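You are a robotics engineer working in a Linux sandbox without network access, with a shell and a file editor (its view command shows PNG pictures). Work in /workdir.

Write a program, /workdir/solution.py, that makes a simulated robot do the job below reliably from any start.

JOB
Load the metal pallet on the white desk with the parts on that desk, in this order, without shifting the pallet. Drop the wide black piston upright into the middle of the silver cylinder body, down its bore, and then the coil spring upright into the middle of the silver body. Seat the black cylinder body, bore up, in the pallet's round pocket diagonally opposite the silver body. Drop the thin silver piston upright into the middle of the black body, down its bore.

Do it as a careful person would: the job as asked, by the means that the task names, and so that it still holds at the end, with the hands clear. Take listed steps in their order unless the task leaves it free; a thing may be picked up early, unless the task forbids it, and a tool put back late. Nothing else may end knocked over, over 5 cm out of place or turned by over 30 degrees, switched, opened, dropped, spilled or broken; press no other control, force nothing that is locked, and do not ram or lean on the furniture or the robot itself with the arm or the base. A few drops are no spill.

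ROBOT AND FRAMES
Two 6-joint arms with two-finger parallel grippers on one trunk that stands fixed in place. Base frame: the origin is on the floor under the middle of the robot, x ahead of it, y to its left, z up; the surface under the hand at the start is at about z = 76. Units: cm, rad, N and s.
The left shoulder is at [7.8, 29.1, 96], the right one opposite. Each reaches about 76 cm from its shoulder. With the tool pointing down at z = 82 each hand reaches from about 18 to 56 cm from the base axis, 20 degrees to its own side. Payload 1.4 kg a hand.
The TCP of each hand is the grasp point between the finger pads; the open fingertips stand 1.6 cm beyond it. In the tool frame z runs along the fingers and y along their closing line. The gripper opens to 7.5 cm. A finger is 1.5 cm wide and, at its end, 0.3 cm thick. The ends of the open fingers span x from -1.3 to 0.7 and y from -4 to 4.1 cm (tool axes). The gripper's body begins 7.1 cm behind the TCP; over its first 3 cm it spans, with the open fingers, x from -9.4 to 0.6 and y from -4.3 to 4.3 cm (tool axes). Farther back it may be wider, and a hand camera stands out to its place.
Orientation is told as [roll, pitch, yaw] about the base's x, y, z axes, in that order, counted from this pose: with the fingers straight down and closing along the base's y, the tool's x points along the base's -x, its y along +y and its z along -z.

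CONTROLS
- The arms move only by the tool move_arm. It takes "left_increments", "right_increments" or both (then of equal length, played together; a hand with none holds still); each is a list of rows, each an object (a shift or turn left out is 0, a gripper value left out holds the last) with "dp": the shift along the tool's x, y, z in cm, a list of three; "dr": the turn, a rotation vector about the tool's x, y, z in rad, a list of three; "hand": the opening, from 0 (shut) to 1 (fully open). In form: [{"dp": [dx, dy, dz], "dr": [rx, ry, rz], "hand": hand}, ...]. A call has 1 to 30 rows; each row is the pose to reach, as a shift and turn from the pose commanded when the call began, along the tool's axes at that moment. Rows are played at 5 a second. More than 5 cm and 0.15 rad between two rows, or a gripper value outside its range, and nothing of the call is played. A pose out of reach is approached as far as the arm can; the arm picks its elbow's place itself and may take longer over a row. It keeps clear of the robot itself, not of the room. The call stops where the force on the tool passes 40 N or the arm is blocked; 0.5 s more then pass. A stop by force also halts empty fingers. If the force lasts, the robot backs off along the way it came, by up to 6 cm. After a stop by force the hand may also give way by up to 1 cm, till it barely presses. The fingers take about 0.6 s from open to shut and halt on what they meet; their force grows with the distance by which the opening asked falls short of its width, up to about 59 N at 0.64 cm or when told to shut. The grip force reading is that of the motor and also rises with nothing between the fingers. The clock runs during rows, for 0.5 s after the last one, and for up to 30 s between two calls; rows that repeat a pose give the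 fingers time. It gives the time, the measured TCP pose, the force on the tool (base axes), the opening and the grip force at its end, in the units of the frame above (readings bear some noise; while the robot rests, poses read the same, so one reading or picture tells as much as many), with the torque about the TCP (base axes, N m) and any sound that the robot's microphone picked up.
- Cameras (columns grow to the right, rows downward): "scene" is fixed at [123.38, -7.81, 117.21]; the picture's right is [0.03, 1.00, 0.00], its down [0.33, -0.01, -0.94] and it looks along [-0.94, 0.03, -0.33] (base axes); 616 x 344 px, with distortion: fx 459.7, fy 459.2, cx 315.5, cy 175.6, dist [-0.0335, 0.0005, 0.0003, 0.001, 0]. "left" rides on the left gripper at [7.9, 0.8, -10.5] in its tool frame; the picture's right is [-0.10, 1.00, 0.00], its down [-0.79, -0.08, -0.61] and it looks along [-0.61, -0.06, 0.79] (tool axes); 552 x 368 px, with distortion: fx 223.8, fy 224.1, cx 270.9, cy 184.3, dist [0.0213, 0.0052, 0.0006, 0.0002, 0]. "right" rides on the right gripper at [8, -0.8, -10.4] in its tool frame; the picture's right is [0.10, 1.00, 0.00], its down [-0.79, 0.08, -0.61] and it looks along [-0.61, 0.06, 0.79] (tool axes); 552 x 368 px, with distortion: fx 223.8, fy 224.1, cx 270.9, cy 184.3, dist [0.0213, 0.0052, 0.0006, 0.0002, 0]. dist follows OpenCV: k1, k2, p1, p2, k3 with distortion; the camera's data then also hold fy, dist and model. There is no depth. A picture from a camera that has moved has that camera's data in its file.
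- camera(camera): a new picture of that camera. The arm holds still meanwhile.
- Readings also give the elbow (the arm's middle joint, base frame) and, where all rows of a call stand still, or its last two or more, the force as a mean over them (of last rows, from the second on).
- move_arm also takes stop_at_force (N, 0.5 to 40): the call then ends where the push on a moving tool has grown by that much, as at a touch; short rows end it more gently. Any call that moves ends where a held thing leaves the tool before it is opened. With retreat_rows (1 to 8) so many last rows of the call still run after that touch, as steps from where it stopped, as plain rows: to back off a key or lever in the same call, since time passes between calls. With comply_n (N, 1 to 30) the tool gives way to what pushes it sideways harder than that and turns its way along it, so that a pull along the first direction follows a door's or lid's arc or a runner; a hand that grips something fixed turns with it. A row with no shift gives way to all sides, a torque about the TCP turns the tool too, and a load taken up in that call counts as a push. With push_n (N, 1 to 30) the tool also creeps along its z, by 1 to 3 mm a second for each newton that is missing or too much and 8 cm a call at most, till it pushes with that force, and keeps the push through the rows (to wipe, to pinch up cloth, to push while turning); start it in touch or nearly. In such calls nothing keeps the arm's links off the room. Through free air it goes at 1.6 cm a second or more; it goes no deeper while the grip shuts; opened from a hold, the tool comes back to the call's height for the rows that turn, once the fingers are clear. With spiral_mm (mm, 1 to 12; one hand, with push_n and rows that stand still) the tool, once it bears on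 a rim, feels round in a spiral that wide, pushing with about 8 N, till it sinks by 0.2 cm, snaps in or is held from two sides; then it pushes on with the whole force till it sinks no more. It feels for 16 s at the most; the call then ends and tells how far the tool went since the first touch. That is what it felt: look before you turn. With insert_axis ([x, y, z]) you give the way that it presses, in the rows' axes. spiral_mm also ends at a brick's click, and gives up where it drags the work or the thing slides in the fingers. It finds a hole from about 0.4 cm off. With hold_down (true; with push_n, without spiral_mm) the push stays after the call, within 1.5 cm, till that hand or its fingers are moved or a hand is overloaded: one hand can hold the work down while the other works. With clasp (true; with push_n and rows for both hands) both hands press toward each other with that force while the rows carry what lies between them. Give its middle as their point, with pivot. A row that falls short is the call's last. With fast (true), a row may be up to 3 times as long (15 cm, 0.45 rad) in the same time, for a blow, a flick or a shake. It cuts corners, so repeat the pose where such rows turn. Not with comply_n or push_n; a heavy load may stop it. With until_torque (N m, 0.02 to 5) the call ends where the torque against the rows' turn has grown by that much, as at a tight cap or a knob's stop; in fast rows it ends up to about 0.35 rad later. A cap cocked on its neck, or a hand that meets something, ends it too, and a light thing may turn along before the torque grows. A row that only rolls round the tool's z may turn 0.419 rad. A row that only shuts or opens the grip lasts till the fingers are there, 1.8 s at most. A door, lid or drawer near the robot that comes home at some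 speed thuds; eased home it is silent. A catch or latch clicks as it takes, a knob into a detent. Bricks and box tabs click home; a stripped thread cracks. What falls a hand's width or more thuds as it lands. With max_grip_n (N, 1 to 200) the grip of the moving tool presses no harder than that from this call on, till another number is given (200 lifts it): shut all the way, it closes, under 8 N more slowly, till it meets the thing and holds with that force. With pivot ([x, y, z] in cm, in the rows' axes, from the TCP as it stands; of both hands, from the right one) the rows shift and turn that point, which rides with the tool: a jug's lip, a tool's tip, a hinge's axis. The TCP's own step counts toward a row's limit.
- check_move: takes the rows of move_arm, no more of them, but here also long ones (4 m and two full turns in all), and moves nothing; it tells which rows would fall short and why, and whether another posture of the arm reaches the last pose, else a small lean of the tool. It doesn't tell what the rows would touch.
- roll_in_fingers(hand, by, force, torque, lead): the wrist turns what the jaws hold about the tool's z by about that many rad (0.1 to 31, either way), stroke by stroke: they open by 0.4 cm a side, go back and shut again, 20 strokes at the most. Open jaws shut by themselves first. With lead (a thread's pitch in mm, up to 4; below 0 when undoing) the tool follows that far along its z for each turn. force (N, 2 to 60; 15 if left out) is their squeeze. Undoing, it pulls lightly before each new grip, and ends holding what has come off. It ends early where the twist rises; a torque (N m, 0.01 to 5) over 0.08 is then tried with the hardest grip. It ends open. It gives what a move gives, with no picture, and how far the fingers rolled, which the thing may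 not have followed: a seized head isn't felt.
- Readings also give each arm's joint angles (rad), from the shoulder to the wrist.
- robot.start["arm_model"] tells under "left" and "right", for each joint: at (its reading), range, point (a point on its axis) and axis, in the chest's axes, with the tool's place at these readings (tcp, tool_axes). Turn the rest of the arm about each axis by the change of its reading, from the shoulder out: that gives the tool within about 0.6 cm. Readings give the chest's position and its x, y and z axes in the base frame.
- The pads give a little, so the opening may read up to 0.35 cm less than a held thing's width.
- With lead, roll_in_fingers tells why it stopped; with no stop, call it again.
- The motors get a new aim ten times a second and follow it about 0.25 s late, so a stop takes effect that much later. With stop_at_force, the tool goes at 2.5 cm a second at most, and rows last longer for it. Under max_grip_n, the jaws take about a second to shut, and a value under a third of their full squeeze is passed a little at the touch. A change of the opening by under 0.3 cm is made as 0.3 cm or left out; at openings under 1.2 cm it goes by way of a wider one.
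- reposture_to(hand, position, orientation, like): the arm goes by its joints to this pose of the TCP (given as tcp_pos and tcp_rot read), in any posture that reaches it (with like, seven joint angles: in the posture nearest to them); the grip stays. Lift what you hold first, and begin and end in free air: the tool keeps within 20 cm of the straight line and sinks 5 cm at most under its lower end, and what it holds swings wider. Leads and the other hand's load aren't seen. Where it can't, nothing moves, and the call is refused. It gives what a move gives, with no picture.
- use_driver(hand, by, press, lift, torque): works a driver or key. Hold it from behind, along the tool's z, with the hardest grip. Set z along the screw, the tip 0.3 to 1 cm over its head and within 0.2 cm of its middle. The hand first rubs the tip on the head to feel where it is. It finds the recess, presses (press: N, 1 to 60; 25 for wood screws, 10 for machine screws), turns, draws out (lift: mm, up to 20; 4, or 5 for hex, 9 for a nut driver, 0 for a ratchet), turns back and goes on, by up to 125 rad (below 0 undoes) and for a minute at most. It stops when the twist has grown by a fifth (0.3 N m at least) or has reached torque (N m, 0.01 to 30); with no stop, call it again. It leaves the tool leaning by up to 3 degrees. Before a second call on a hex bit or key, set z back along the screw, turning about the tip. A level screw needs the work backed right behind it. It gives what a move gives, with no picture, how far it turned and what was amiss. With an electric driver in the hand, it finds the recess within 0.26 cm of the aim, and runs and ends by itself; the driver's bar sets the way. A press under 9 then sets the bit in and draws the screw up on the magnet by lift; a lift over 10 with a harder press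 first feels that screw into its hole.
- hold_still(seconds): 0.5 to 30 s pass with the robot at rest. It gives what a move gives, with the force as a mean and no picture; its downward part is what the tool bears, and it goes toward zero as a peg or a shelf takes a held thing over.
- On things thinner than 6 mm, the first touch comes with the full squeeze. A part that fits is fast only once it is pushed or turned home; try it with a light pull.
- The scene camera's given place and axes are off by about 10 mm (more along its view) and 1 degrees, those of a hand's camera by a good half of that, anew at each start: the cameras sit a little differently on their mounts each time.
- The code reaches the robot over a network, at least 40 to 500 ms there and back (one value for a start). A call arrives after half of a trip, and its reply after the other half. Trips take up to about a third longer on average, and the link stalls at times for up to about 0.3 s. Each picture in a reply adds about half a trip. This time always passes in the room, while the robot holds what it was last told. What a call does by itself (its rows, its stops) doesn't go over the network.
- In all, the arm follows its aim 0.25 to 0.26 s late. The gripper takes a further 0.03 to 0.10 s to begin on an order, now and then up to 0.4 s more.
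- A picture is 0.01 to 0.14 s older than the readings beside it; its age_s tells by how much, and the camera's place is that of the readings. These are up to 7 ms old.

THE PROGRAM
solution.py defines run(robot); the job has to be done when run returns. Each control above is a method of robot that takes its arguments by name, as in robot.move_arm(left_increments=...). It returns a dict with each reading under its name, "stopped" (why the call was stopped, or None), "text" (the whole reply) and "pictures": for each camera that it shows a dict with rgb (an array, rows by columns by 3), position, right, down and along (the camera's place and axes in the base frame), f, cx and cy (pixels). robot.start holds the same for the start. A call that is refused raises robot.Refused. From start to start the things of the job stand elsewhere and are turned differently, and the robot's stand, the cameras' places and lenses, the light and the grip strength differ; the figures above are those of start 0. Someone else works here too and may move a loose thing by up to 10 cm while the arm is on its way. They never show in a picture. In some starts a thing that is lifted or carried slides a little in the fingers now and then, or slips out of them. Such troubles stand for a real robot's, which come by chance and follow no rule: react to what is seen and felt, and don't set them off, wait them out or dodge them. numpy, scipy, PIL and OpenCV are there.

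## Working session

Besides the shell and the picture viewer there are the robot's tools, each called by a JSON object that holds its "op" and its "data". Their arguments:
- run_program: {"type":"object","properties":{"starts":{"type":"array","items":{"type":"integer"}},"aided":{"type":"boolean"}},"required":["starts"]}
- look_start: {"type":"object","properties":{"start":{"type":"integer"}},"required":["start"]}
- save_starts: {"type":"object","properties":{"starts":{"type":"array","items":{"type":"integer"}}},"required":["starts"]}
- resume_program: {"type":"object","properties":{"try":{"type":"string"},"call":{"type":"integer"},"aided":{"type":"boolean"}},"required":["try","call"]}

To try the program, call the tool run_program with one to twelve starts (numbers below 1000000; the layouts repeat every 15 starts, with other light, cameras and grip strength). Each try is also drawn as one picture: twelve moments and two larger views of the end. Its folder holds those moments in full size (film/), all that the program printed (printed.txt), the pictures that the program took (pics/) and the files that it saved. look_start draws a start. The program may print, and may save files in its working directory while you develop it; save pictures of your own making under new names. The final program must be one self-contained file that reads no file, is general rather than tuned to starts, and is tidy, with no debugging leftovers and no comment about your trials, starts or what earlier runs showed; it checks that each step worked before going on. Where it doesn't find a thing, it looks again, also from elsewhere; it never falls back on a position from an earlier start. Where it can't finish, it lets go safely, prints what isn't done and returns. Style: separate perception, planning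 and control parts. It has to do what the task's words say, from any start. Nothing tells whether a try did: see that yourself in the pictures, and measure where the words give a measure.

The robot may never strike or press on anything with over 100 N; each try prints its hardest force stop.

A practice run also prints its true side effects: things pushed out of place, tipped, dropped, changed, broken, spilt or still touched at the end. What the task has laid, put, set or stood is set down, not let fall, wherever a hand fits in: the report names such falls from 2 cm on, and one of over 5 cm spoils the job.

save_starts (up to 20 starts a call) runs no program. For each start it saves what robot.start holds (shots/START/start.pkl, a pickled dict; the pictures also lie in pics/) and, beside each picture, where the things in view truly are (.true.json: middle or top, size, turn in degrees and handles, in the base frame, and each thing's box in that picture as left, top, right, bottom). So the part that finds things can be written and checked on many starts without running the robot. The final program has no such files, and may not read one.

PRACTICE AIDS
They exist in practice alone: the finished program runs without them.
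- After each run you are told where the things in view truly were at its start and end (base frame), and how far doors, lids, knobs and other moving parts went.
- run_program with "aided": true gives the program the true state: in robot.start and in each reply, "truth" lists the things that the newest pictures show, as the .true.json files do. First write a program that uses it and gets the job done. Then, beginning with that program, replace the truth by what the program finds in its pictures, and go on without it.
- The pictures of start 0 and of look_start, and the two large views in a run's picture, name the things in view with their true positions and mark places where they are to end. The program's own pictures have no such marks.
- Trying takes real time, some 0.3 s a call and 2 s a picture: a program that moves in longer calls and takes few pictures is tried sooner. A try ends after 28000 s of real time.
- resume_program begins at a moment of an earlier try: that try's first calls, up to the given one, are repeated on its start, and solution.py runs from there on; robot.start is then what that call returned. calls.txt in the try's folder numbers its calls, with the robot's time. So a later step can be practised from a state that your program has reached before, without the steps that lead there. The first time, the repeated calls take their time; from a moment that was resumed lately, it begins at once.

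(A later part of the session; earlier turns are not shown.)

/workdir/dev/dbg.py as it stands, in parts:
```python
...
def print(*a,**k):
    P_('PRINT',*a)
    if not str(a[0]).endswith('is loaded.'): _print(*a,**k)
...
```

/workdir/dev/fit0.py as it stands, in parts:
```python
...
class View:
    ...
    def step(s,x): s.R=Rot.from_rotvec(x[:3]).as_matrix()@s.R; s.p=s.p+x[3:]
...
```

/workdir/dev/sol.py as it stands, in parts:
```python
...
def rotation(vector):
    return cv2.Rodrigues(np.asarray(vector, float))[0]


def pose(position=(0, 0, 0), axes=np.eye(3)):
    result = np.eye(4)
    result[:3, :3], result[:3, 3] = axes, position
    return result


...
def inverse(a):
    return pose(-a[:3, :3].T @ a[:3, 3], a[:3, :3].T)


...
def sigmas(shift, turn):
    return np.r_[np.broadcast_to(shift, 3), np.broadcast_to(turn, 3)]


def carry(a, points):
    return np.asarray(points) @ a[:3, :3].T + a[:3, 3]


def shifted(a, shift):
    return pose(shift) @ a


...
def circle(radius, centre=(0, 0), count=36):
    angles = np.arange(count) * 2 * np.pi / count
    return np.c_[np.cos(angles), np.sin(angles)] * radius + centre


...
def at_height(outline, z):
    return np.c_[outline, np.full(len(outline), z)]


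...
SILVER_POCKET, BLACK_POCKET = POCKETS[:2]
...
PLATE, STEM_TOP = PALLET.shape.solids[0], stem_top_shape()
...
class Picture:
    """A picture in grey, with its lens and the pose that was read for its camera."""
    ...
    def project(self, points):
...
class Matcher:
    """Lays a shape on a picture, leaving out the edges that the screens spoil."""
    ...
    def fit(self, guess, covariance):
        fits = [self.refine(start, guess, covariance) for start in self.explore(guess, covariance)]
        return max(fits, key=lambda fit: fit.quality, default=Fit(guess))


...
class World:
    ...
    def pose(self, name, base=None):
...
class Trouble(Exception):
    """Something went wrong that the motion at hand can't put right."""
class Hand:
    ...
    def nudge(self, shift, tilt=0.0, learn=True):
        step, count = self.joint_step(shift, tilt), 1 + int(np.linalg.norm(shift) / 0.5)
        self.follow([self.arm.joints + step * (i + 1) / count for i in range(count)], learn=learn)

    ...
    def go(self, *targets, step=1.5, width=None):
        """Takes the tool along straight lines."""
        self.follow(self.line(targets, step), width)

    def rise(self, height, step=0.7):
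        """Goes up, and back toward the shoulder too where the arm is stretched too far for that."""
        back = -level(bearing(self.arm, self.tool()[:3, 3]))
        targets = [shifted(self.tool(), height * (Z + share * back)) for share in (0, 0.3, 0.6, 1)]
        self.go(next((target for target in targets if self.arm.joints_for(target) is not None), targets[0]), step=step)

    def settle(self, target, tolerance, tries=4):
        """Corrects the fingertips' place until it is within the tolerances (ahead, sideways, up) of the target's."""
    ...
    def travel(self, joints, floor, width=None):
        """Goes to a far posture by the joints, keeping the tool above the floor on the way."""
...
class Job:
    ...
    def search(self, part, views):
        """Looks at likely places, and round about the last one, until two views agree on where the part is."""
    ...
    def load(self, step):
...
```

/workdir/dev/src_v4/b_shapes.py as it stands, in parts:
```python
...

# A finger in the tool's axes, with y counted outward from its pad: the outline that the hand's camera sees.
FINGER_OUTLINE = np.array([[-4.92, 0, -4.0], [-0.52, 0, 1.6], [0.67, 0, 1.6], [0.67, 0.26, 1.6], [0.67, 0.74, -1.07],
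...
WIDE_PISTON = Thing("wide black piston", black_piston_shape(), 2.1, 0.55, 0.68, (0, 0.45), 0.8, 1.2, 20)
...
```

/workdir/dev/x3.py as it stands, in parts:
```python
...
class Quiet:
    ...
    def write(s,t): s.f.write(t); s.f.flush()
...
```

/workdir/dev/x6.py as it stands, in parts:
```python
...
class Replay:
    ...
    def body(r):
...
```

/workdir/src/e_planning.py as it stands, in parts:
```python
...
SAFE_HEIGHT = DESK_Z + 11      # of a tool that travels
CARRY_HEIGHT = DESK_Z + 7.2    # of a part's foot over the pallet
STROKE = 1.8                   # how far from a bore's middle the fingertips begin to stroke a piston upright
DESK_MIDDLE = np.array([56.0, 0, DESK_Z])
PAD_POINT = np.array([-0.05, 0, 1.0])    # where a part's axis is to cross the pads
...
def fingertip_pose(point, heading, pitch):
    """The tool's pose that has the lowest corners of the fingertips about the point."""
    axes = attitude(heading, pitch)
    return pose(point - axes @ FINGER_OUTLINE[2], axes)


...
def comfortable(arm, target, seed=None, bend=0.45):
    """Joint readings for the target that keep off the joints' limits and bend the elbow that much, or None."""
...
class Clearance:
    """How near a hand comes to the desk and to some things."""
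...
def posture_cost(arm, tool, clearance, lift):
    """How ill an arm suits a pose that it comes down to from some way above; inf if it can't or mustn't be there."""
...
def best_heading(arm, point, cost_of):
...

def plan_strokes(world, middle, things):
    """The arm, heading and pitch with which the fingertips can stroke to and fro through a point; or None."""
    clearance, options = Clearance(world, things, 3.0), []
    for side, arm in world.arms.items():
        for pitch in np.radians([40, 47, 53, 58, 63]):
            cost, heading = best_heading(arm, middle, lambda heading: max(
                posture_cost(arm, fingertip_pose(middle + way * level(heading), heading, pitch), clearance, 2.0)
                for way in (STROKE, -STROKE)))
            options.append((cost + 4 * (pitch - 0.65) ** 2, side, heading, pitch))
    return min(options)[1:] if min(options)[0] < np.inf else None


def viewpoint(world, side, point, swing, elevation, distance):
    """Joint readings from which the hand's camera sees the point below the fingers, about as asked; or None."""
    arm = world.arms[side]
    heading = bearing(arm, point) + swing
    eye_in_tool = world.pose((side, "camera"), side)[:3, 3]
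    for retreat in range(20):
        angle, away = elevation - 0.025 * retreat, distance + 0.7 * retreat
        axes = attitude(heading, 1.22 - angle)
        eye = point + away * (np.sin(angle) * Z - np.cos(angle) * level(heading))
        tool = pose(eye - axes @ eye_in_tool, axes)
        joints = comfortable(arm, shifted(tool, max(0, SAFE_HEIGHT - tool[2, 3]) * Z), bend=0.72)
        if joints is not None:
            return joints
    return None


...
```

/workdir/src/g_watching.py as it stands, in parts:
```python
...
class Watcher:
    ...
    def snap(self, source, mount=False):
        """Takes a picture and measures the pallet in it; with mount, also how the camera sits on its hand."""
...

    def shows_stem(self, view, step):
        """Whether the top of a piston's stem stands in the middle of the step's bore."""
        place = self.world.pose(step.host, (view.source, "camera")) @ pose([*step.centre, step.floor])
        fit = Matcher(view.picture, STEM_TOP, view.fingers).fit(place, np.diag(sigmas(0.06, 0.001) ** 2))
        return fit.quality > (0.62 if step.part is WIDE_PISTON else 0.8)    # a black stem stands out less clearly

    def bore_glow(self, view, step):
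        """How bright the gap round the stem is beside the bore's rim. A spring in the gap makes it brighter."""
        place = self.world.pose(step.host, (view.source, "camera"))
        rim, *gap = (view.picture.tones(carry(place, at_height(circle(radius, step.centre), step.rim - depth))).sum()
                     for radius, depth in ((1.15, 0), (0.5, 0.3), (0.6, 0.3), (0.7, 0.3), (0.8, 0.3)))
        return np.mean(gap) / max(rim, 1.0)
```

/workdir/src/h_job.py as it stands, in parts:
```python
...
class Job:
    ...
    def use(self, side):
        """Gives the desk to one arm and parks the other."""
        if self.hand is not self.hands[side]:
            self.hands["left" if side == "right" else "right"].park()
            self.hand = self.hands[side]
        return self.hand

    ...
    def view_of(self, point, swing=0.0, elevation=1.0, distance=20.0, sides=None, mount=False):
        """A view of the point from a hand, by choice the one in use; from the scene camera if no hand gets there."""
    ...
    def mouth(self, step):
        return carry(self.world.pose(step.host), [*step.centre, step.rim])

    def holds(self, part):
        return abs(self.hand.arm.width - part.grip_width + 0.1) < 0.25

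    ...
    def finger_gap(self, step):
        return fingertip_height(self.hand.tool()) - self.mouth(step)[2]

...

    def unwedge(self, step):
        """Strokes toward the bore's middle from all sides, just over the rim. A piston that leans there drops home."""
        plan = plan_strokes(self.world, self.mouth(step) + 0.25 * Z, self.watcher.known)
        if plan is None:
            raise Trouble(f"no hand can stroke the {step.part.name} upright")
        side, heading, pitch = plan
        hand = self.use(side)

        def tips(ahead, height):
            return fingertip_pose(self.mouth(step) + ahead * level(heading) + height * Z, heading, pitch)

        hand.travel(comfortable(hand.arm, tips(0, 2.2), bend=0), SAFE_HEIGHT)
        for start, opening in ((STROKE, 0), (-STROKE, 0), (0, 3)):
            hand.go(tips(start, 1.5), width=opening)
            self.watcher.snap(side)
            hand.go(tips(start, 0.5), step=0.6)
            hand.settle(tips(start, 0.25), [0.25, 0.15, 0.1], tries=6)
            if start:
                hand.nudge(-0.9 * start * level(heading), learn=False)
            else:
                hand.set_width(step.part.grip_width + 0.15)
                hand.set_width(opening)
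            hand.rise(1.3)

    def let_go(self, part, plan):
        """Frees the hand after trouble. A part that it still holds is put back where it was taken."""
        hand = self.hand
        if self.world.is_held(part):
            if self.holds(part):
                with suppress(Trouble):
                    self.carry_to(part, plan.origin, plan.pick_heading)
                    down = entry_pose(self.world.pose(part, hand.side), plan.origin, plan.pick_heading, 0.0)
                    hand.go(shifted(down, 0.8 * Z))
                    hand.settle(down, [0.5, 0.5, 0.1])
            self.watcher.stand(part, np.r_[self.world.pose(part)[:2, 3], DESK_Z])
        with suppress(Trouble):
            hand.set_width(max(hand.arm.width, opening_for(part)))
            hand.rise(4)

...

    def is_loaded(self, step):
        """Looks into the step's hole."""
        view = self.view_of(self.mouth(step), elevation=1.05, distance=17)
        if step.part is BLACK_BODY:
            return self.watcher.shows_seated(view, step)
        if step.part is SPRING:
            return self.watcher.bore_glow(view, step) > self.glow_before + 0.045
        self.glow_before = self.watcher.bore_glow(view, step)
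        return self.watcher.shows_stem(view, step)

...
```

View /workdir/runs/029_start43/film.png

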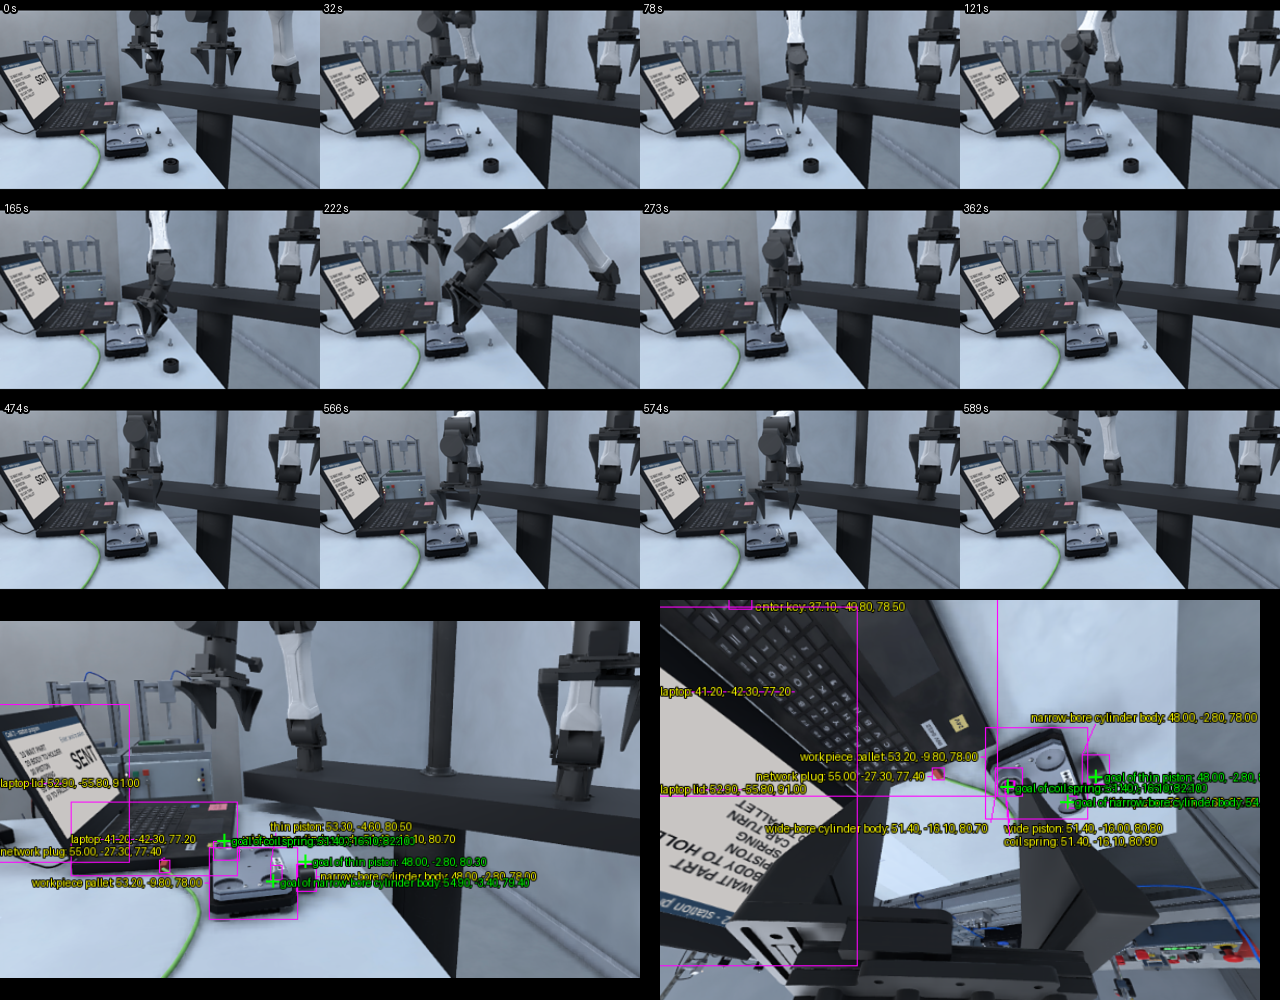

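```bash
cd /workdir/dev; for s in 36 39 40 42; do echo == $s; awk '/===== thin/{f=1} f' ../runs/029_start$s/log.txt | awk '/go n 1[0-9] .*foot/{f=1} f' | grep -v "go n . z [0-9.]*$" | cut -c1-170 | head -64; done; grep -h stemq ../runs/029*/log.txt | awk '{print $3}' | tr '\n' ' '
```

```text
== 36
[143]    go n 18 z 86.32 foot [-5.   0.5 20.8] w 0.62 err [0.4 0.  0.3] tilt 2/0
[144] r thin silver q 0.54 sup 42 inn [ 0.3  0.3 -0.1  0.   4.8] held [1.61 0.02 2.28] ax [-0.79 -0.01 -0.62] err [ 0.6  0.2 -0. ] tilt 2/0
[145]    go n 4 z 84.93 foot [-4.1 -0.6  6.8] w 0.62 err [0.5 0.1 0.3] tilt 2/1
[146] r thin silver q 0.52 sup 28 inn [ 0.2  0.2 -0.1 -2.5  6.3] held [1.61 0.03 2.3 ] ax [-0.79 -0.01 -0.61] err [ 0.6  0.5 -0.1] tilt 2/1
[147]    go n 8 z 84.21 foot [-4.8  0.7 -0.5] w 0.62 err [-0.3  2.1 -1. ] tilt 2/1
[148]    go n 8 z 84.19 foot [-2.3  0.8 -0.7] w 0.62 err [ 0.   1.9 -1.2] tilt 2/1
[149]    go n 8 z 84.12 foot [-1.7 -0.3 -1.4] w 0.62 err [ 0.   0.  -0.9] tilt 3/1
[150]    go n 8 z 83.40 foot [-1.9 -0.4 -8.8] w 0.62 err [ 1.   1.  -0.3] tilt 3/2
[151]    go n 2 z 83.41 foot [-1.2  0.1 -8.7] w 0.62 err [ 0.5  1.6 -0.2] tilt 3/2
[151] FEEL True
[152]    go n 3 z 83.65 foot [-0.7  0.1 -6.3] w 1.62 err [ 1.   0.7 12.2] tilt 0/2
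[152] width 1.6 -> 1.62 0.2
[154] width 0 -> 0.0 30.0
[155] width 1.6 -> 1.6 0.1
[158] glow 1.14 0.92
[158] stemq 0.97
[158] stem True
[159]    go n 13 z 85.22
[159]       tip [ 0.3  1.  23.2] [([71.0, -10.7, 80.8], 0), ([71.0, -10.7, 80.6], 0), ([69.4, -17.0, 78.0], 0)]
[160]       tip [17.4  2.7 15.8] [([71.0, -10.7, 80.8], 0), ([71.0, -10.7, 80.6], 0), ([69.4, -17.0, 78.0], 0)]
[162]    go n 3 z 83.12 pad [15.  -0.9 30.2]
[162]       tip [16.9 -0.9  2. ] [([71.0, -10.7, 80.8], 0), ([71.0, -10.7, 80.6], 0), ([69.4, -17.0, 78.0], 0)]
[163]    go n 5 z 83.07 pad [-1.5 -2.  29.8]
[163]       tip [ 0.6 -1.9  1.7] [([71.0, -10.8, 80.9], 1), ([71.0, -10.7, 80.6], 0), ([69.4, -17.0, 78.0], 0)]
[164] TRUTH thin piston [71.0, -10.8, 80.9] -> [71.1, -10.8, 81.9] tilt 1
[164]       tip [ 1.1 -1.6 12.3] [([71.1, -10.8, 81.9], 1), ([71.0, -10.7, 80.6], 0), ([69.4, -17.0, 78.0], 0)]
[165] TRUTH narrow-bore cylinder body [71.0, -10.7, 80.6] -> [69.7, -11.0, 81.2] tilt 0
[165] TRUTH thin piston [71.1, -10.8, 81.9] -> [69.6, -10.9, 82.9] tilt 1
[165]       tip [-13.7  -1.7  21.9] [([69.6, -10.9, 82.9], 1), ([69.7, -11.0, 81.2], 0), ([69.4, -17.0, 78.0], 0)]
[167] TRUTH thin piston [69.6, -10.9, 82.9] -> [69.5, -10.8, 82.3] tilt 2
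[167]       tip [-14.7  -0.3  14.4] [([69.5, -10.8, 82.3], 2), ([69.5, -10.8, 81.2], 0), ([69.4, -17.0, 78.0], 0)]
[168]       tip [-14.1   0.5  14.1] [([69.6, -10.7, 82.3], 2), ([69.6, -10.8, 81.2], 0), ([69.4, -17.0, 78.0], 0)]
[169]       tip [-13.4   1.   14.1] [([69.7, -10.7, 82.3], 2), ([69.7, -10.7, 81.2], 0), ([69.4, -17.0, 78.0], 0)]
[170]       tip [-12.9   1.6  13.9] [([69.7, -10.6, 82.3], 2), ([69.7, -10.7, 81.2], 0), ([69.4, -17.0, 78.0], 0)]
[171]       tip [-12.9   1.6  13.9] [([69.7, -10.6, 82.3], 2), ([69.7, -10.7, 81.2], 0), ([69.4, -17.0, 78.0], 0)]
[172]       tip [-12.9   1.7  13.9] [([69.7, -10.6, 82.3], 2), ([69.7, -10.7, 81.2], 0), ([69.4, -17.0, 78.0], 0)]
[173]       tip [-12.3   2.2  14. ] [([69.8, -10.6, 82.3], 3), ([69.8, -10.7, 81.2], 0), ([69.4, -17.0, 78.0], 0)]
[174] TRUTH narrow-bore cylinder body [69.8, -10.7, 81.2] -> [71.0, -10.6, 81.0] tilt 14
[174] TRUTH thin piston [69.8, -10.6, 82.3] -> [70.9, -10.5, 81.4] tilt 0
[174]    go n 5 z 83.49 pad [-2.6  1.5 34.1]
[174]       tip [-0.4  1.5  6. ] [([70.9, -10.5, 81.4], 0), ([71.0, -10.6, 81.0], 14), ([69.4, -17.0, 78.0], 0)]
[175]       tip [-1.5  1.3  7.4] [([70.8, -10.5, 81.5], 0), ([70.9, -10.6, 81.1], 10), ([69.3, -17.0, 78.0], 0)]
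[176]       tip [-2.5  1.6  6.6] [([70.9, -10.4, 81.5], 3), ([70.9, -10.5, 81.3], 3), ([69.3, -17.0, 78.0], 0)]
[178]    go n 2 z 83.26 pad [-3.1  0.7 31.6]
[178]       tip [-1.1  0.7  3.4] [([71.0, -10.5, 81.2], 3), ([71.1, -10.6, 81.0], 3), ([69.3, -17.0, 78.0], 0)]
[179] TRUTH narrow-bore cylinder body [71.1, -10.6, 81.0] -> [71.0, -10.6, 80.6] tilt 0
[179] TRUTH thin piston [71.0, -10.5, 81.2] -> [71.0, -10.6, 80.8] tilt 0
[179]    go n 3 z 82.80 pad [-4.6  0.1 26.9]
[179]       tip [-2.7  0.1 -1.3] [([71.0, -10.6, 80.8], 0), ([71.0, -10.6, 80.6], 0), ([69.3, -17.0, 78.0], 0)]
[179] width 0.95 -> 0.91 0.1
[180]    go n 3 z 82.98 pad [-2.9  0.5 28.8]
[180]       tip [-0.9  0.5  0.7] [([71.0, -10.7, 80.8], 0), ([71.0, -10.7, 80.6], 0), ([69.3, -17.0, 78.0], 0)]
[180] width 3 -> 3.01 0.0
[181]    go n 3 z 83.13 pad [-5.9 -0.4 30.1]
[181]       tip [-4.1 -0.5  1.9] [([71.0, -10.7, 80.8], 0), ([71.0, -10.7, 80.6], 0), ([69.3, -17.0, 78.0], 0)]
[183]    go n 12 z 93.75
[184] glow 1.16 0.01
[184] stemq 0.97
[184] stem True
[184] PRINT The thin silver piston is loaded.
[186] FOUND black cylinder body [71.45 -9.88 79.38]  err [ 0.3  1.  -1. ] tilt 0/0
[186] r black cylin q 0.80 sup 91 inn [-0.1  0.  -0.1 -0.2 -0.8] err [ 0.4  0.9 -1. ] tilt 0/0
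[186] seated True
== 39
[147]    go n 19 z 86.08 foot [-4.4 -1.5 19.6] w 0.66 err [-0.7  1.2  1. ] tilt 6/5
[148] l thin silver q 0.74 sup 40 inn [ 0.2 -0.3  0.  -7.5 -3.8] held [ 1.49 -0.01  2.31] ax [-0.8 -0.  -0.6] err [-0.9  1.2  0.7] tilt 6/4
[149]    go n 4 z 85.59 foot [-1.4  0.4 14.7] w 0.66 err [-0.2  0.7  0.2] tilt 6/4
[150] l thin silver q 0.71 sup 40 inn [ 0.3 -0.2 -0.  -4.3 -4.6] held [ 1.48 -0.01  2.33] ax [-0.8  -0.   -0.61] err [-0.1  0.7 -0. ] tilt 6/4
[151]    go n 3 z 85.08 foot [-3.4  0.8  9.5] w 0.66 err [-0.8 -0.2 -0.1] tilt 7/5
[152]    go n 8 z 84.17 foot [-4.2  1.   0.3] w 0.66 err [-1.2  0.3 -0.3] tilt 7/5
[153]    go n 8 z 84.08 foot [-2.1  0.4 -0.6] w 0.66 err [-0.5  0.9 -0.1] tilt 7/5
[154] TRUTH narrow-bore cylinder body [64.9, 2.5, 80.6] -> [64.8, 2.7, 81.0] tilt 13
[154]    go n 8 z 83.45 foot [-3.2  0.4 -7. ] w 0.66 err [-0.4  0.3  0.4] tilt 8/6
[155]    go n 2 z 83.48 foot [-3.   0.5 -6.7] w 0.66 err [-0.2  0.3  0.8] tilt 8/6
[155] FEEL True
[156]    go n 3 z 83.47 foot [-3.   0.5 -6.8] w 1.57 err [-2.1  2.3 11.7] tilt 0/6
[156] width 1.6 -> 1.57 0.0
[158] width 0 -> 0.0 32.6
[159] width 1.6 -> 1.61 0.0
[162] glow 0.93 0.59
[162] stemq 0.99
[162] stem True
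[163]    go n 11 z 84.89
[163]       tip [-3.  -2.7 19.1] [([65.0, 2.5, 80.8], 0), ([65.0, 2.6, 80.6], 0), ([63.2, -3.8, 78.0], 0)]
[164]       tip [16.5  0.5 15.4] [([65.0, 2.5, 80.8], 0), ([65.0, 2.6, 80.6], 0), ([63.2, -3.8, 78.0], 0)]
[165] l pallet q 0.50 sup 131 inn [-0.6  0.3  1.2  1.3 -1.3]
[166]       tip [20.6  1.3  6.8] [([65.0, 2.5, 80.8], 0), ([65.0, 2.6, 80.6], 0), ([63.2, -3.8, 78.0], 0)]
[167]    go n 3 z 83.16 pad [17.7  0.  30.3]
[167]       tip [17.9  0.   1.9] [([65.0, 2.5, 80.8], 0), ([65.0, 2.6, 80.6], 0), ([63.2, -3.8, 78.0], 0)]
[168]    go n 5 z 83.24 pad [ 2.9 -0.6 31.1]
[168]       tip [ 3.2 -0.6  2.7] [([64.8, 2.6, 80.8], 4), ([64.9, 2.6, 80.6], 0), ([63.2, -3.8, 78.0], 0)]
[169]       tip [ 2.2 -0.7 11.1] [([64.8, 2.6, 80.8], 0), ([64.9, 2.6, 80.6], 0), ([63.2, -3.8, 78.0], 0)]
[170]       tip [-18.1   0.6  14.4] [([64.8, 2.6, 80.8], 0), ([64.9, 2.6, 80.6], 0), ([63.2, -3.8, 78.0], 0)]
[172]       tip [-16.9   1.3  10.9] [([64.8, 2.6, 80.8], 0), ([64.9, 2.6, 80.6], 0), ([63.2, -3.8, 78.0], 0)]
[173]       tip [-17.6  -0.3   2.6] [([64.8, 2.6, 80.8], 0), ([64.9, 2.6, 80.6], 0), ([63.2, -3.8, 78.0], 0)]
[174] TRUTH thin piston [64.8, 2.6, 80.8] -> [65.2, 2.4, 80.8] tilt 0
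[174]    go n 5 z 83.10 pad [-3.7 -1.  29.7]
[174]       tip [-3.5 -1.   1.3] [([65.2, 2.4, 80.8], 0), ([65.2, 2.5, 80.6], 0), ([63.3, -3.9, 78.0], 0)]
[175]       tip [-5.2 -1.2  9.3] [([65.2, 2.4, 80.8], 0), ([65.2, 2.5, 80.6], 0), ([63.3, -3.9, 78.0], 0)]
[176]       tip [ 1.1 -0.3 18.1] [([65.2, 2.4, 80.8], 0), ([65.2, 2.5, 80.6], 0), ([63.3, -3.9, 78.0], 0)]
[178]       tip [ 1.2 -0.5  6.9] [([65.2, 2.4, 80.8], 0), ([65.2, 2.5, 80.6], 0), ([63.3, -3.9, 78.0], 0)]
[179]    go n 2 z 83.27 pad [-0.1  0.4 31.4]
[179]       tip [0.1 0.5 3.1] [([65.2, 2.4, 80.8], 0), ([65.2, 2.5, 80.6], 0), ([63.3, -3.9, 78.0], 0)]
[180]    go n 3 z 83.17 pad [ 0.3  0.6 30.4]
[180]       tip [0.5 0.7 2. ] [([65.2, 2.4, 80.8], 0), ([65.2, 2.5, 80.6], 0), ([63.3, -3.9, 78.0], 0)]
[180] width 0.95 -> 1.15 0.1
[181]    go n 3 z 83.13 pad [ 0.1  0.8 30. ]
[181]       tip [0.4 0.8 1.6] [([65.1, 2.4, 80.8], 0), ([65.2, 2.4, 80.6], 0), ([63.3, -3.9, 78.0], 0)]
[181] width 3 -> 2.94 0.1
[182]       tip [-1.   1.4  8.6] [([65.1, 2.4, 80.8], 0), ([65.2, 2.4, 80.6], 0), ([63.3, -3.9, 78.0], 0)]
[184]    go n 10 z 94.43
[185] glow 1.05 0.12
[185] stemq 0.98
[185] stem True
[185] PRINT The thin silver piston is loaded.
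[187] FOUND black cylinder body [64.63  2.41 79.27]  err [-0.6  0.7 -1. ] tilt 0/0
[187] l black cylin q 0.67 sup 92 inn [-1.  -0.2  0.1  0.4 -3.7] err [ 0.   0.2 -0.8] tilt 0/0
[187] seated True
[188]    go n 10 z 100.64
== 40
[157]    go n 13 z 86.35 foot [-5.7 -0.2 20.3] w 0.63 err [-0.1  0.8 -0.3] tilt 7/5
[158] l thin silver q 0.55 sup 40 inn [ 0.1 -0.1 -0.   4.9 -3.4] held [1.   0.01 2.64] ax [-0.66  0.01 -0.75] err [-0.   0.4  0.1] tilt 7/5
[159]    go n 4 z 85.07 foot [-4.3  0.1  7.4] w 0.63 err [ 0.3  0.4 -0.2] tilt 7/5
[160] l thin silver q 0.43 sup 13 inn [-0.  -0.   0.  -2.1  2.4] held [1.   0.01 2.64] ax [-0.66  0.01 -0.75] err [ 0.2  0.4 -0.3] tilt 7/5
[161]    go n 8 z 84.37 foot [-5.6 -1.2  0.4] w 0.63 err [-0.2 -0.1 -0.2] tilt 7/6
[162]    go n 8 z 84.31 foot [-3.8 -1.2 -0.2] w 0.63 err [-0.6  0.2 -0.7] tilt 7/6
[163]    go n 8 z 83.80 foot [-3.1  0.2 -5.3] w 0.63 err [-0.3  0.1  0.1] tilt 8/6
[164]    go n 2 z 83.87 foot [-2.8  0.2 -4.6] w 0.63 err [-0.1 -0.1  0.8] tilt 8/6
[164] FEEL True
[165]    go n 3 z 83.88 foot [-2.9  0.  -4.5] w 1.61 err [-0.2  0.9 13.9] tilt 0/6
[165] width 1.6 -> 1.61 0.0
[167] width 0 -> 0.0 27.7
[168] width 1.6 -> 1.6 0.0
[171] glow 1.07 0.88
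[171] stemq 0.98
[171] stem True
[172]       tip [-1.1 -3.7 19.1] [([59.3, 8.1, 80.8], 0), ([59.4, 8.1, 80.6], 0), ([57.7, 1.7, 78.0], 0)]
[173]       tip [18.2 -0.8 15.3] [([59.3, 8.1, 80.8], 0), ([59.4, 8.1, 80.6], 0), ([57.7, 1.7, 78.0], 0)]
[175]       tip [18.7  0.6  4. ] [([59.3, 8.1, 80.8], 0), ([59.4, 8.1, 80.6], 0), ([57.7, 1.7, 78.0], 0)]
[176]       tip [17.3  0.2  2.7] [([59.3, 8.0, 80.8], 0), ([59.4, 8.1, 80.6], 0), ([57.7, 1.7, 78.0], 0)]
[177]    go n 5 z 83.56 pad [ 2.3  0.1 31.3]
[177]       tip [0.6 0.1 3.1] [([59.2, 8.1, 80.9], 10), ([59.4, 8.1, 80.6], 0), ([57.7, 1.7, 78.0], 0)]
[178]       tip [ 0.7  0.  13.7] [([59.3, 8.1, 80.8], 0), ([59.4, 8.1, 80.6], 0), ([57.7, 1.7, 78.0], 0)]
[179]       tip [-17.7   0.4  15.5] [([59.3, 8.1, 80.8], 0), ([59.4, 8.1, 80.6], 0), ([57.7, 1.7, 78.0], 0)]
[181]       tip [-15.8   0.3   8.4] [([59.3, 8.1, 80.8], 0), ([59.4, 8.1, 80.6], 0), ([57.7, 1.7, 78.0], 0)]
[182]       tip [-18.8   0.4   1.9] [([59.3, 8.1, 80.8], 0), ([59.4, 8.1, 80.6], 0), ([57.7, 1.7, 78.0], 0)]
[183] TRUTH narrow-bore cylinder body [59.4, 8.1, 80.6] -> [59.8, 7.9, 80.6] tilt 0
[183] TRUTH thin piston [59.3, 8.1, 80.8] -> [59.7, 8.0, 80.8] tilt 0
[183]    go n 5 z 83.37 pad [-7.7  0.8 29.2]
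[183]       tip [-9.7  0.8  1. ] [([59.7, 8.0, 80.8], 0), ([59.8, 7.9, 80.6], 0), ([57.9, 1.6, 78.0], 0)]
[184]       tip [-10.3   0.7  11.9] [([59.7, 8.0, 80.8], 0), ([59.8, 7.9, 80.6], 0), ([57.9, 1.6, 78.0], 0)]
[185]       tip [ 1.   0.6 18.8] [([59.7, 8.0, 80.8], 0), ([59.8, 7.9, 80.6], 0), ([57.9, 1.6, 78.0], 0)]
[187]    go n 4 z 83.54 pad [ 0.4  0.  31.1]
[187]       tip [-1.4  0.1  2.9] [([59.7, 8.0, 80.8], 0), ([59.8, 7.9, 80.6], 0), ([57.9, 1.6, 78.0], 0)]
[188]    go n 3 z 83.53 pad [ 0.4  0.1 31. ]
[188]       tip [-1.4  0.1  2.8] [([59.7, 8.0, 80.8], 0), ([59.8, 7.9, 80.6], 0), ([57.9, 1.6, 78.0], 0)]
[188] width 0.95 -> 0.89 0.1
[189]    go n 3 z 83.52 pad [ 0.4  0.1 30.9]
[189]       tip [-1.4  0.1  2.7] [([59.7, 8.0, 80.8], 0), ([59.8, 7.9, 80.6], 0), ([57.9, 1.6, 78.0], 0)]
[189] width 3 -> 2.98 0.0
[190]       tip [-3.8 -0.2 11.1] [([59.7, 8.0, 80.8], 0), ([59.8, 7.9, 80.6], 0), ([57.9, 1.6, 78.0], 0)]
[193] glow 1.49 0.41
[193] stemq 0.99
[193] stem True
[193] PRINT The thin silver piston is loaded.
[195] FOUND black cylinder body [59.77  7.91 79.39]  err [-0.6  0.7 -1. ] tilt 0/0
[195] l black cylin q 0.73 sup 92 inn [-1.3 -0.8  0.3  2.1 -4.2] err [ 0.7  0.4 -0.8] tilt 0/0
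[195] seated True
== 42
[154]    go n 13 z 86.37 foot [-3.   2.1 20.9] w 0.62 err [-1.   0.8 -0.6] tilt 7/6
[155] l thin silver q 0.76 sup 41 inn [ 0.1 -0.  -0.1  2.   2. ] held [ 1.28 -0.01  2.43] ax [-0.7   0.   -0.71] err [-0.5  1.  -0.4] tilt 7/6
[156]    go n 4 z 85.08 foot [-4.3 -0.6  8. ] w 0.62 err [-1.   0.6 -0.5] tilt 7/5
[157] l thin silver q 0.75 sup 19 inn [ 0.2 -0.  -0.1 -1.1  9.7] held [ 1.27 -0.01  2.44] ax [-0.71  0.01 -0.71] err [-0.6  0.5 -0.4] tilt 7/6
[158]    go n 8 z 84.25 foot [-4.8 -0.2 -0.4] w 0.62 err [-0.2  1.1 -0.9] tilt 7/6
[159]    go n 8 z 84.18 foot [-2.5 -0.1 -1.1] w 0.62 err [ 0.   1.4 -0.7] tilt 7/6
[160]    go n 8 z 84.01 foot [-2.1 -0.3 -2.9] w 0.62 err [ 0.4  2.1 -0.4] tilt 7/7
[161]    go n 8 z 83.58 foot [-2.7 -0.7 -7.2] w 0.62 err [-0.2  0.8  0.2] tilt 8/7
[162]    go n 2 z 83.71 foot [-1.8 -0.7 -5.9] w 0.62 err [-0.4  0.6  0.6] tilt 8/7
[162] FEEL True
[163]    go n 3 z 83.68 foot [-2.1 -0.7 -6.2] w 1.62 err [ 0.3 -0.3 12.3] tilt 0/7
[163] width 1.6 -> 1.62 0.1
[165] width 0 -> 0.0 38.4
[166] width 1.6 -> 1.6 0.0
[169] glow 0.85 0.63
[169] stemq 0.99
[169] stem True
[170]       tip [-0.7 -0.5 24.3] [([63.9, 10.6, 80.8], 0), ([64.0, 10.6, 80.6], 0), ([62.3, 4.2, 78.0], 0)]
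[171]       tip [18.4 -1.  17.7] [([63.9, 10.6, 80.8], 0), ([64.0, 10.6, 80.6], 0), ([62.3, 4.2, 78.0], 0)]
[173]    go n 4 z 83.44 pad [19.1 -0.4 30.2]
[173]       tip [17.3 -0.3  2. ] [([63.9, 10.6, 80.8], 0), ([64.0, 10.6, 80.6], 0), ([62.3, 4.2, 78.0], 0)]
[174] TRUTH thin piston [63.9, 10.6, 80.8] -> [63.7, 10.7, 81.0] tilt 16
[174]    go n 5 z 83.46 pad [ 1.5  0.6 30.4]
[174]       tip [-0.2  0.7  2.2] [([63.7, 10.7, 81.0], 16), ([63.9, 10.6, 80.6], 0), ([62.3, 4.2, 78.0], 0)]
[175] TRUTH thin piston [63.7, 10.7, 81.0] -> [63.9, 10.6, 80.8] tilt 0
[175]       tip [-2.1  1.3  9.8] [([63.9, 10.6, 80.8], 0), ([63.9, 10.6, 80.6], 0), ([62.3, 4.2, 78.0], 0)]
[176]       tip [-18.6   1.2  15. ] [([63.9, 10.6, 80.8], 0), ([63.9, 10.6, 80.6], 0), ([62.3, 4.2, 78.0], 0)]
[178]       tip [-17.6  -0.5   9.9] [([63.9, 10.6, 80.8], 0), ([63.9, 10.6, 80.6], 0), ([62.3, 4.2, 78.0], 0)]
[179]       tip [-18.9   0.4   4. ] [([63.9, 10.6, 80.8], 0), ([63.9, 10.6, 80.6], 0), ([62.3, 4.2, 78.0], 0)]
[180]       tip [-17.6   0.4   3.6] [([63.9, 10.6, 80.8], 0), ([63.9, 10.6, 80.6], 0), ([62.3, 4.2, 78.0], 0)]
[181]       tip [-18.3   0.2   1.8] [([63.9, 10.6, 80.8], 0), ([63.9, 10.6, 80.6], 0), ([62.3, 4.2, 78.0], 0)]
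[182]    go n 5 z 83.43 pad [-1.9  0.  30.1]
[182]       tip [-3.7  0.1  1.9] [([64.2, 10.5, 80.8], 0), ([64.1, 10.5, 80.6], 0), ([62.3, 4.2, 78.0], 0)]
[183]       tip [-5.7  0.1  9.3] [([64.2, 10.5, 80.8], 0), ([64.1, 10.5, 80.6], 0), ([62.3, 4.2, 78.0], 0)]
[184]       tip [-3.1 -0.5 12.2] [([64.2, 10.5, 80.8], 0), ([64.1, 10.5, 80.6], 0), ([62.3, 4.2, 78.0], 0)]
[186]       tip [ 6.2 -1.4 15.7] [([64.2, 10.5, 80.8], 0), ([64.1, 10.5, 80.6], 0), ([62.3, 4.2, 78.0], 0)]
[187]    go n 4 z 83.53 pad [ 1.7 -0.4 31. ]
[187]       tip [ 0.  -0.3  2.8] [([64.2, 10.5, 80.8], 0), ([64.1, 10.5, 80.6], 0), ([62.3, 4.2, 78.0], 0)]
[188]    go n 3 z 83.13 pad [-1.  -0.4 27. ]
[188]       tip [-2.9 -0.3 -1.2] [([64.0, 10.5, 80.8], 0), ([63.9, 10.6, 80.6], 0), ([62.3, 4.2, 78.0], 0)]
[188] width 0.95 -> 2.38 18.6
[189]    go n 3 z 83.17 pad [-0.8 -0.4 27.4]
[189]       tip [-2.6 -0.3 -0.8] [([64.0, 10.5, 80.8], 0), ([64.0, 10.6, 80.6], 0), ([62.3, 4.2, 78.0], 0)]
[189] width 3 -> 2.8 0.1
[190] TRUTH narrow-bore cylinder body [64.0, 10.6, 80.6] -> [64.0, 10.6, 81.0] tilt 0
[190] TRUTH thin piston [64.0, 10.5, 80.8] -> [64.0, 10.5, 81.3] tilt 0
[190]       tip [-2.3 -0.2  4.9] [([64.0, 10.5, 81.3], 0), ([64.0, 10.6, 81.0], 0), ([62.3, 4.2, 78.0], 0)]
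[191] TRUTH narrow-bore cylinder body [64.0, 10.6, 81.0] -> [63.9, 10.6, 83.8] tilt 0
[191] TRUTH thin piston [64.0, 10.5, 81.3] -> [63.9, 10.6, 84.0] tilt 0
[192] TRUTH narrow-bore cylinder body [63.9, 10.6, 83.8] -> [57.1, 12.3, 91.0] tilt 12
[192] TRUTH thin piston [63.9, 10.6, 84.0] -> [57.1, 12.2, 91.2] tilt 12
[193] glow 0.96 0.10
[193] stemq 0.24
[193] stem False
[194] TRUTH narrow-bore cylinder body [57.0, 12.3, 91.1] -> [64.0, 10.5, 82.3] tilt 1
[194] TRUTH thin piston [57.1, 12.2, 91.3] -> [64.0, 10.4, 82.6] tilt 1
[195] TRUTH narrow-bore cylinder body [64.0, 10.5, 82.3] -> [64.0, 10.7, 80.6] tilt 0
[195] TRUTH thin piston [64.0, 10.4, 82.6] -> [64.1, 10.6, 80.8] tilt 0
[204]    go n 5 z 83.34 pad [ 4.8 -0.2 29.2]
[209]    go n 5 z 83.38 pad [-2.8  0.2 29.6]
[214]    go n 2 z 83.51 pad [ 0.8  0.2 30.8]
[215]    go n 3 z 83.39 pad [ 0.9 -0.  29.6]
[215] width 0.95 -> 1.0 0.0
[216]    go n 3 z 83.42 pad [ 2.9  0.  30. ]
0.97 0.95 0.97 0.97 0.78 0.78 0.99 0.99 0.80 0.78 0.95 0.96 0.83 0.79 0.99 0.98 0.97 0.88 0.98 0.99 0.87 0.91 1.00 0.99 0.69 0.98 0.99 0.24 0.98 0.70 0.67 0.98 0.28 0.31 0.25 0.23 0.27 
```

```bash
cd /workdir/dev; cat > v10.py <<'E'
import sys,re,pickle,glob,cv2,numpy as np
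from sol import *
np.set_printoptions(precision=2,suppress=True,linewidth=220)
def meas(data,place,full=False):
    P=Picture(data); eye=inverse(place)[:3,3]; place=place@pose(axes=rotation(np.arctan2(-eye[1],-eye[0])*Z))
    m=Matcher(P,STEM_TOP); q0=m.fit(place,np.diag(sigmas(0.06,0.001)**2)).quality
    q=[m.fit(place@pose(0.35*Z-0.08*w,rotation(0.42*np.cross(Z,w))),np.diag(sigmas(0.08,0.001)**2)).quality for w in at_height(circle(1,count=12),0)]
    if full: print(q0,np.array(q))
    return [q0,max(q),max(q)-q0]
R={k:[] for k in ('wide','thin','wide0','thin0','wedged')}
for d in sorted(glob.glob('../runs/01[789]*')+glob.glob('../runs/02[378]*')):
    D=pickle.load(open(d+'/rec.pkl','rb')); L=open(d+'/log.txt').read(); part=None; body=None; last=[]
    for l in L.splitlines():
        m=re.search(r'===== (\w+)',l)
        if m: part=m.group(1)
        m=re.match(r'\[(\d+)\] (stem|seated) (\w+)',l)
        if not m: continue
        n=int(m.group(1)); F=[f for f in D['fits'] if f['n']==n]; pal=[f for f in F if f['name']=='pallet'][-1]
        if '027' in d or '028' in d:
            if n<10: R['wedged'].append(meas(pal['data'],pal['post']@pose([*BLACK_POCKET,3.7]),True)); WD=pal
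            continue
        if m.group(2)=='seated':
            if part=='black' and m.group(3)=='True': R['thin0'].append(meas(pal['data'],F[-1]['post']@pose([0,0,.3]))); body=inverse(pal['post'])@F[-1]['post']
        else:
            empty=m.group(3)=='False' and '019' in d
            if part=='wide': R['wide0' if empty else 'wide'].append(meas(pal['data'],pal['post']@pose([*SILVER_POCKET,3.75])))
            else: R['thin0' if empty else 'thin'].append(meas(pal['data'],pal['post']@body@pose([0,0,.3])))
    for f in D['fits']:
        if f['n']<19 and f['name']=='pallet' and f['source']!='scene' and f['q']>.6 and '027' not in d and '028' not in d:
            eye=inverse(f['post'])[:3,3]-[*SILVER_POCKET,5.9]
            if np.linalg.norm(eye)<29 and eye[2]/np.linalg.norm(eye)>.5: R['wide0'].append(meas(f['data'],f['post']@pose([*SILVER_POCKET,3.75])))
for k,v in R.items():
    v=np.sort(np.array(v),0); print(k,len(v)); print(np.c_[v[:4].T,np.median(v,0),v[-4:].T])
P=Picture(WD['data']); c=P.project(carry(WD['post'],[[*BLACK_POCKET,5.6]]))[0].astype(int)
im=WD['data']['rgb'][c[1]-35:c[1]+35,c[0]-45:c[0]+45]
cv2.imwrite('../view/wedge.png',cv2.resize(im[...,::-1],None,fx=6,fy=6,interpolation=cv2.INTER_CUBIC))
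E
python v10.py
```

```text
0.5377871463867325 [0.9  0.64 0.67 0.68 0.58 0.58 0.47 0.58 0.57 0.71 0.67 0.56]
0.49329491352561206 [0.94 0.75 0.64 0.64 0.48 0.6  0.42 0.58 0.57 0.63 0.62 0.79]
0.476660435081582 [0.89 0.56 0.65 0.7  0.53 0.6  0.65 0.64 0.59 0.67 0.65 0.79]
0.5120256150699326 [0.95 0.71 0.64 0.63 0.4  0.52 0.63 0.61 0.58 0.62 0.59 0.83]
wide 29
[[ 0.48  0.7   0.71  0.71  0.82  0.94  0.96  0.96  0.97]
 [ 0.54  0.59  0.59  0.59  0.77  0.84  0.85  0.86  0.88]
 [-0.23 -0.17 -0.17 -0.15 -0.1   0.05  0.07  0.12  0.18]]
thin 29
[[ 0.93  0.95  0.95  0.96  0.98  0.99  0.99  0.99  0.99]
 [ 0.77  0.77  0.77  0.77  0.85  0.89  0.9   0.9   0.92]
 [-0.21 -0.2  -0.2  -0.2  -0.14 -0.08 -0.08 -0.06 -0.05]]
wide0 55
[[0.   0.   0.   0.02 0.17 0.51 0.54 0.55 0.55]
 [0.42 0.49 0.51 0.54 0.76 0.85 0.86 0.89 0.9 ]
 [0.22 0.22 0.22 0.24 0.57 0.74 0.74 0.81 0.85]]
thin0 33
[[0.   0.   0.   0.   0.03 0.52 0.54 0.56 0.58]
 [0.66 0.66 0.68 0.7  0.76 0.85 0.85 0.85 0.86]
 [0.27 0.27 0.29 0.31 0.72 0.8  0.8  0.81 0.82]]
wedged 4
[[0.48 0.49 0.51 0.54 0.5  0.48 0.49 0.51 0.54]
 [0.89 0.9  0.94 0.95 0.92 0.89 0.9  0.94 0.95]
 [0.37 0.42 0.44 0.45 0.43 0.37 0.42 0.44 0.45]]
```

View /workdir/view/wedge.png

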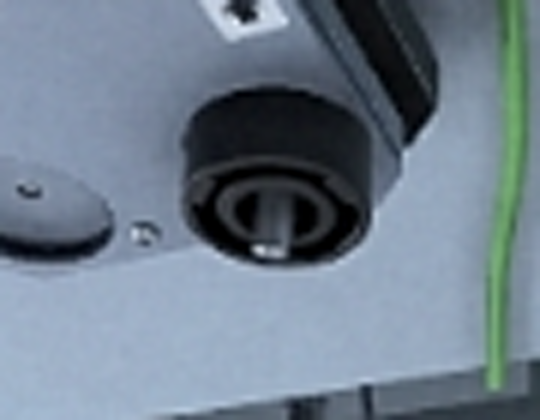

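```bash
cd /workdir; cp -r src dev/src_v5; python - <<'E'
def sub(p,a,b):
    s=open(p).read(); assert s.count(a)==1,(p,a); open(p,'w').write(s.replace(a,b))
s=open('src/g_watching.py').read()
a=s.index('    def shows_stem'); b=s.index('    def bore_glow')
s=s[:a]+'''    def stem_quality(self, view, step, posture=np.eye(4)):
        """How clearly the top of a piston's stem is seen, if the piston has that posture on the step's floor."""
        floor = carry(self.world.pose(step.host), [*step.centre, step.floor])
        place = self.world.pose(None, (view.source, "camera")) @ pose(floor) @ posture
        return Matcher(view.picture, STEM_TOP, view.fingers).fit(place, np.diag(sigmas(0.06, 0.001) ** 2)).quality

    def shows_stem(self, view, step):
        """Whether a piston stands upright in the middle of the step's bore. A black stem stands out less clearly."""
        return self.stem_quality(view, step) > (0.62 if step.part is WIDE_PISTON else 0.8)

    def likely_lean(self, view, step):
        """The direction in which the step's piston leans, supposing that it is wedged in its bore."""
        return max(at_height(circle(1, count=16), 0), key=lambda way: self.stem_quality(view, step, wedged(way)))

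'''+s[b:]
open('src/g_watching.py','w').write(s)
sub('src/b_shapes.py','''# A finger in the tool's axes''','''def wedged(way):
    """The pose, on a bore's floor, of a piston that has tipped that way until it stuck."""
    return pose(0.35 * Z - 0.08 * way, rotation(0.42 * np.cross(Z, way)))


# A finger in the tool's axes''')
s=open('src/e_planning.py').read()
a=s.index('def plan_strokes'); b=s.index('def viewpoint')
s=s[:a]+'''def plan_stroke(world, start, end, things):
    """The arm, heading and pitch with which shut fingertips can stroke from one point to another; or None."""
    clearance, options = Clearance(world, things, 0.0), []
    for side, arm in world.arms.items():
        for pitch in np.radians([40, 47, 53, 58, 63]):
            cost, heading = best_heading(arm, end, lambda heading: max(
                posture_cost(arm, fingertip_pose(point, heading, pitch), clearance, 2.0) for point in (start, end)))
            options.append((cost + 4 * (pitch - 0.65) ** 2, side, heading, pitch))
    return min(options)[1:] if min(options)[0] < np.inf else None


'''+s[b:]
s=s.replace('''STROKE = 1.8                   # how far from a bore's middle the fingertips begin to stroke a piston upright
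''','')
open('src/e_planning.py','w').write(s)
s=open('src/h_job.py').read()
a=s.index('    def unwedge'); b=s.index('    def let_go')
s=s[:a]+'''    def unwedge(self, step):
        """Strokes a piston that leans in its bore upright, with shut fingertips that pass over one that is home."""
        end = self.mouth(step) + 0.45 * Z
        start = end + 1.8 * self.watcher.likely_lean(self.view_into(step), step)
        plan = plan_stroke(self.world, start, end, self.watcher.known)
        if plan is None:
            raise Trouble(f"no hand can stroke the {step.part.name} upright")
        hand, tips = self.use(plan[0]), fingertip_pose(start, *plan[1:])
        hand.travel(comfortable(hand.arm, shifted(tips, 2 * Z), bend=0), SAFE_HEIGHT, 0)
        self.watcher.snap(hand.side)
        hand.go(shifted(tips, 0.3 * Z), step=0.6)
        hand.settle(tips, [0.2, 0.2, 0.08], tries=8)
        if self.finger_gap(step) > 0.35:
            hand.nudge(end - start, learn=False)
        hand.rise(3.5)

'''+s[b:]
s=s.replace('''    def is_loaded(self, step):
        """Looks into the step's hole."""
        view = self.view_of(self.mouth(step), elevation=1.05, distance=17)
''','''    def is_loaded(self, step):
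        view = self.view_into(step)
''')
s=s.replace('''    def holds(self, part):''','''    def view_into(self, step):
        return self.view_of(self.mouth(step), elevation=1.05, distance=17)

    def holds(self, part):''')
open('src/h_job.py','w').write(s)
E
cd dev; python build.py x6.py
```

```text
(no output)
```

{"op": "resume_program", "data": {"try": "022_start111", "call": 150, "aided": true}}

```text
start 111: the program ran to its end; ended at 366 s after 19 calls; force stops 0; side effects: none; picture: runs/030_start111/film.png
truly, at the start (base frame, cm): wide piston middle [47.7, -11.9, 77.0], turned 0.0 degrees; wide-bore cylinder body middle [67.6, -23.4, 80.7], turned 135.0 degrees; coil spring middle [49.5, -8.9, 76.7], turned 132.0 degrees; narrow-bore cylinder body middle [62.9, -5.4, 77.1], turned -28.0 degrees; pallet 04 front right pocket top [71.1, -10.6, 79.4], turned 135.0 degrees; thin piston middle [58.8, 3.7, 77.0], turned 60.0 degrees; laptop middle [41.2, -42.3, 77.2], turned -139.0 degrees; network plug middle [55.0, -27.3, 77.4], turned -139.0 degrees; enter key middle [37.1, -49.8, 78.5], slid to -0.0 (shut 0.0, open 0.2); laptop lid middle [52.9, -55.8, 91.0], turned to 112.0 degrees (shut 0.0, open 130.0); workpiece pallet middle [69.4, -17.0, 78.0], turned 135.0 degrees
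truly, at the end (base frame, cm): wide piston middle [67.5, -23.3, 80.8], turned -35.0 degrees; wide-bore cylinder body middle [67.6, -23.4, 80.7], turned 137.0 degrees; coil spring middle [67.5, -23.3, 80.9], turned 104.0 degrees; narrow-bore cylinder body middle [71.1, -10.6, 80.6], turned -35.0 degrees; pallet 04 front right pocket top [71.1, -10.6, 79.4], turned 135.0 degrees; thin piston middle [71.1, -10.6, 80.8], turned 65.0 degrees; laptop middle [41.2, -42.3, 77.2], turned -139.0 degrees; network plug middle [55.0, -27.3, 77.4], turned -139.0 degrees; enter key middle [37.1, -49.8, 78.5], slid to -0.0 (shut 0.0, open 0.2); laptop lid middle [52.9, -55.8, 91.0], turned to 112.0 degrees (shut 0.0, open 130.0); workpiece pallet middle [69.4, -17.0, 78.0], turned 135.0 degrees
truly, parts that move: enter key slides from 0 (shut) to 2 (open) mm: -0 at the start, -0 to -0 on the way, -0 at the end; laptop lid turns from 0 (shut) to 130 (open) degrees: 112 at the start, 112 to 112 on the way, 112 at the end
home True
```

```bash
cd /workdir; tail -n +70 runs/030_start111/log.txt
```

```text
[14]    go n 2 z 83.32 pad [16.5  2.4 32.1]
[14]       tip [18.6  2.5  3.9] [([71.3, -10.6, 81.2], 25), ([71.0, -10.6, 80.6], 0)]
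[15] TRUTH thin piston [71.3, -10.6, 81.2] -> [71.1, -10.6, 80.8] tilt 0
[15]    go n 5 z 83.47 pad [-0.4  1.5 33.6]
[15]       tip [1.7 1.5 5.5] [([71.1, -10.6, 80.8], 0), ([71.1, -10.6, 80.6], 0)]
[16]    go n 6 z 86.56
[16]       tip [ 2.7  1.2 36.3] [([71.1, -10.6, 80.8], 0), ([71.1, -10.6, 80.6], 0)]
[17]    go n 12 z 94.18
[17]       tip [-106.5    3.3  108.8] [([71.1, -10.6, 80.8], 0), ([71.1, -10.6, 80.6], 0)]
[18] glow 1.14 0.43
[18] stem True
[19]    go n 10 z 100.79
[19]       tip [-351.1 -141.3  174.9] [([71.1, -10.6, 80.8], 0), ([71.1, -10.6, 80.6], 0)]
```

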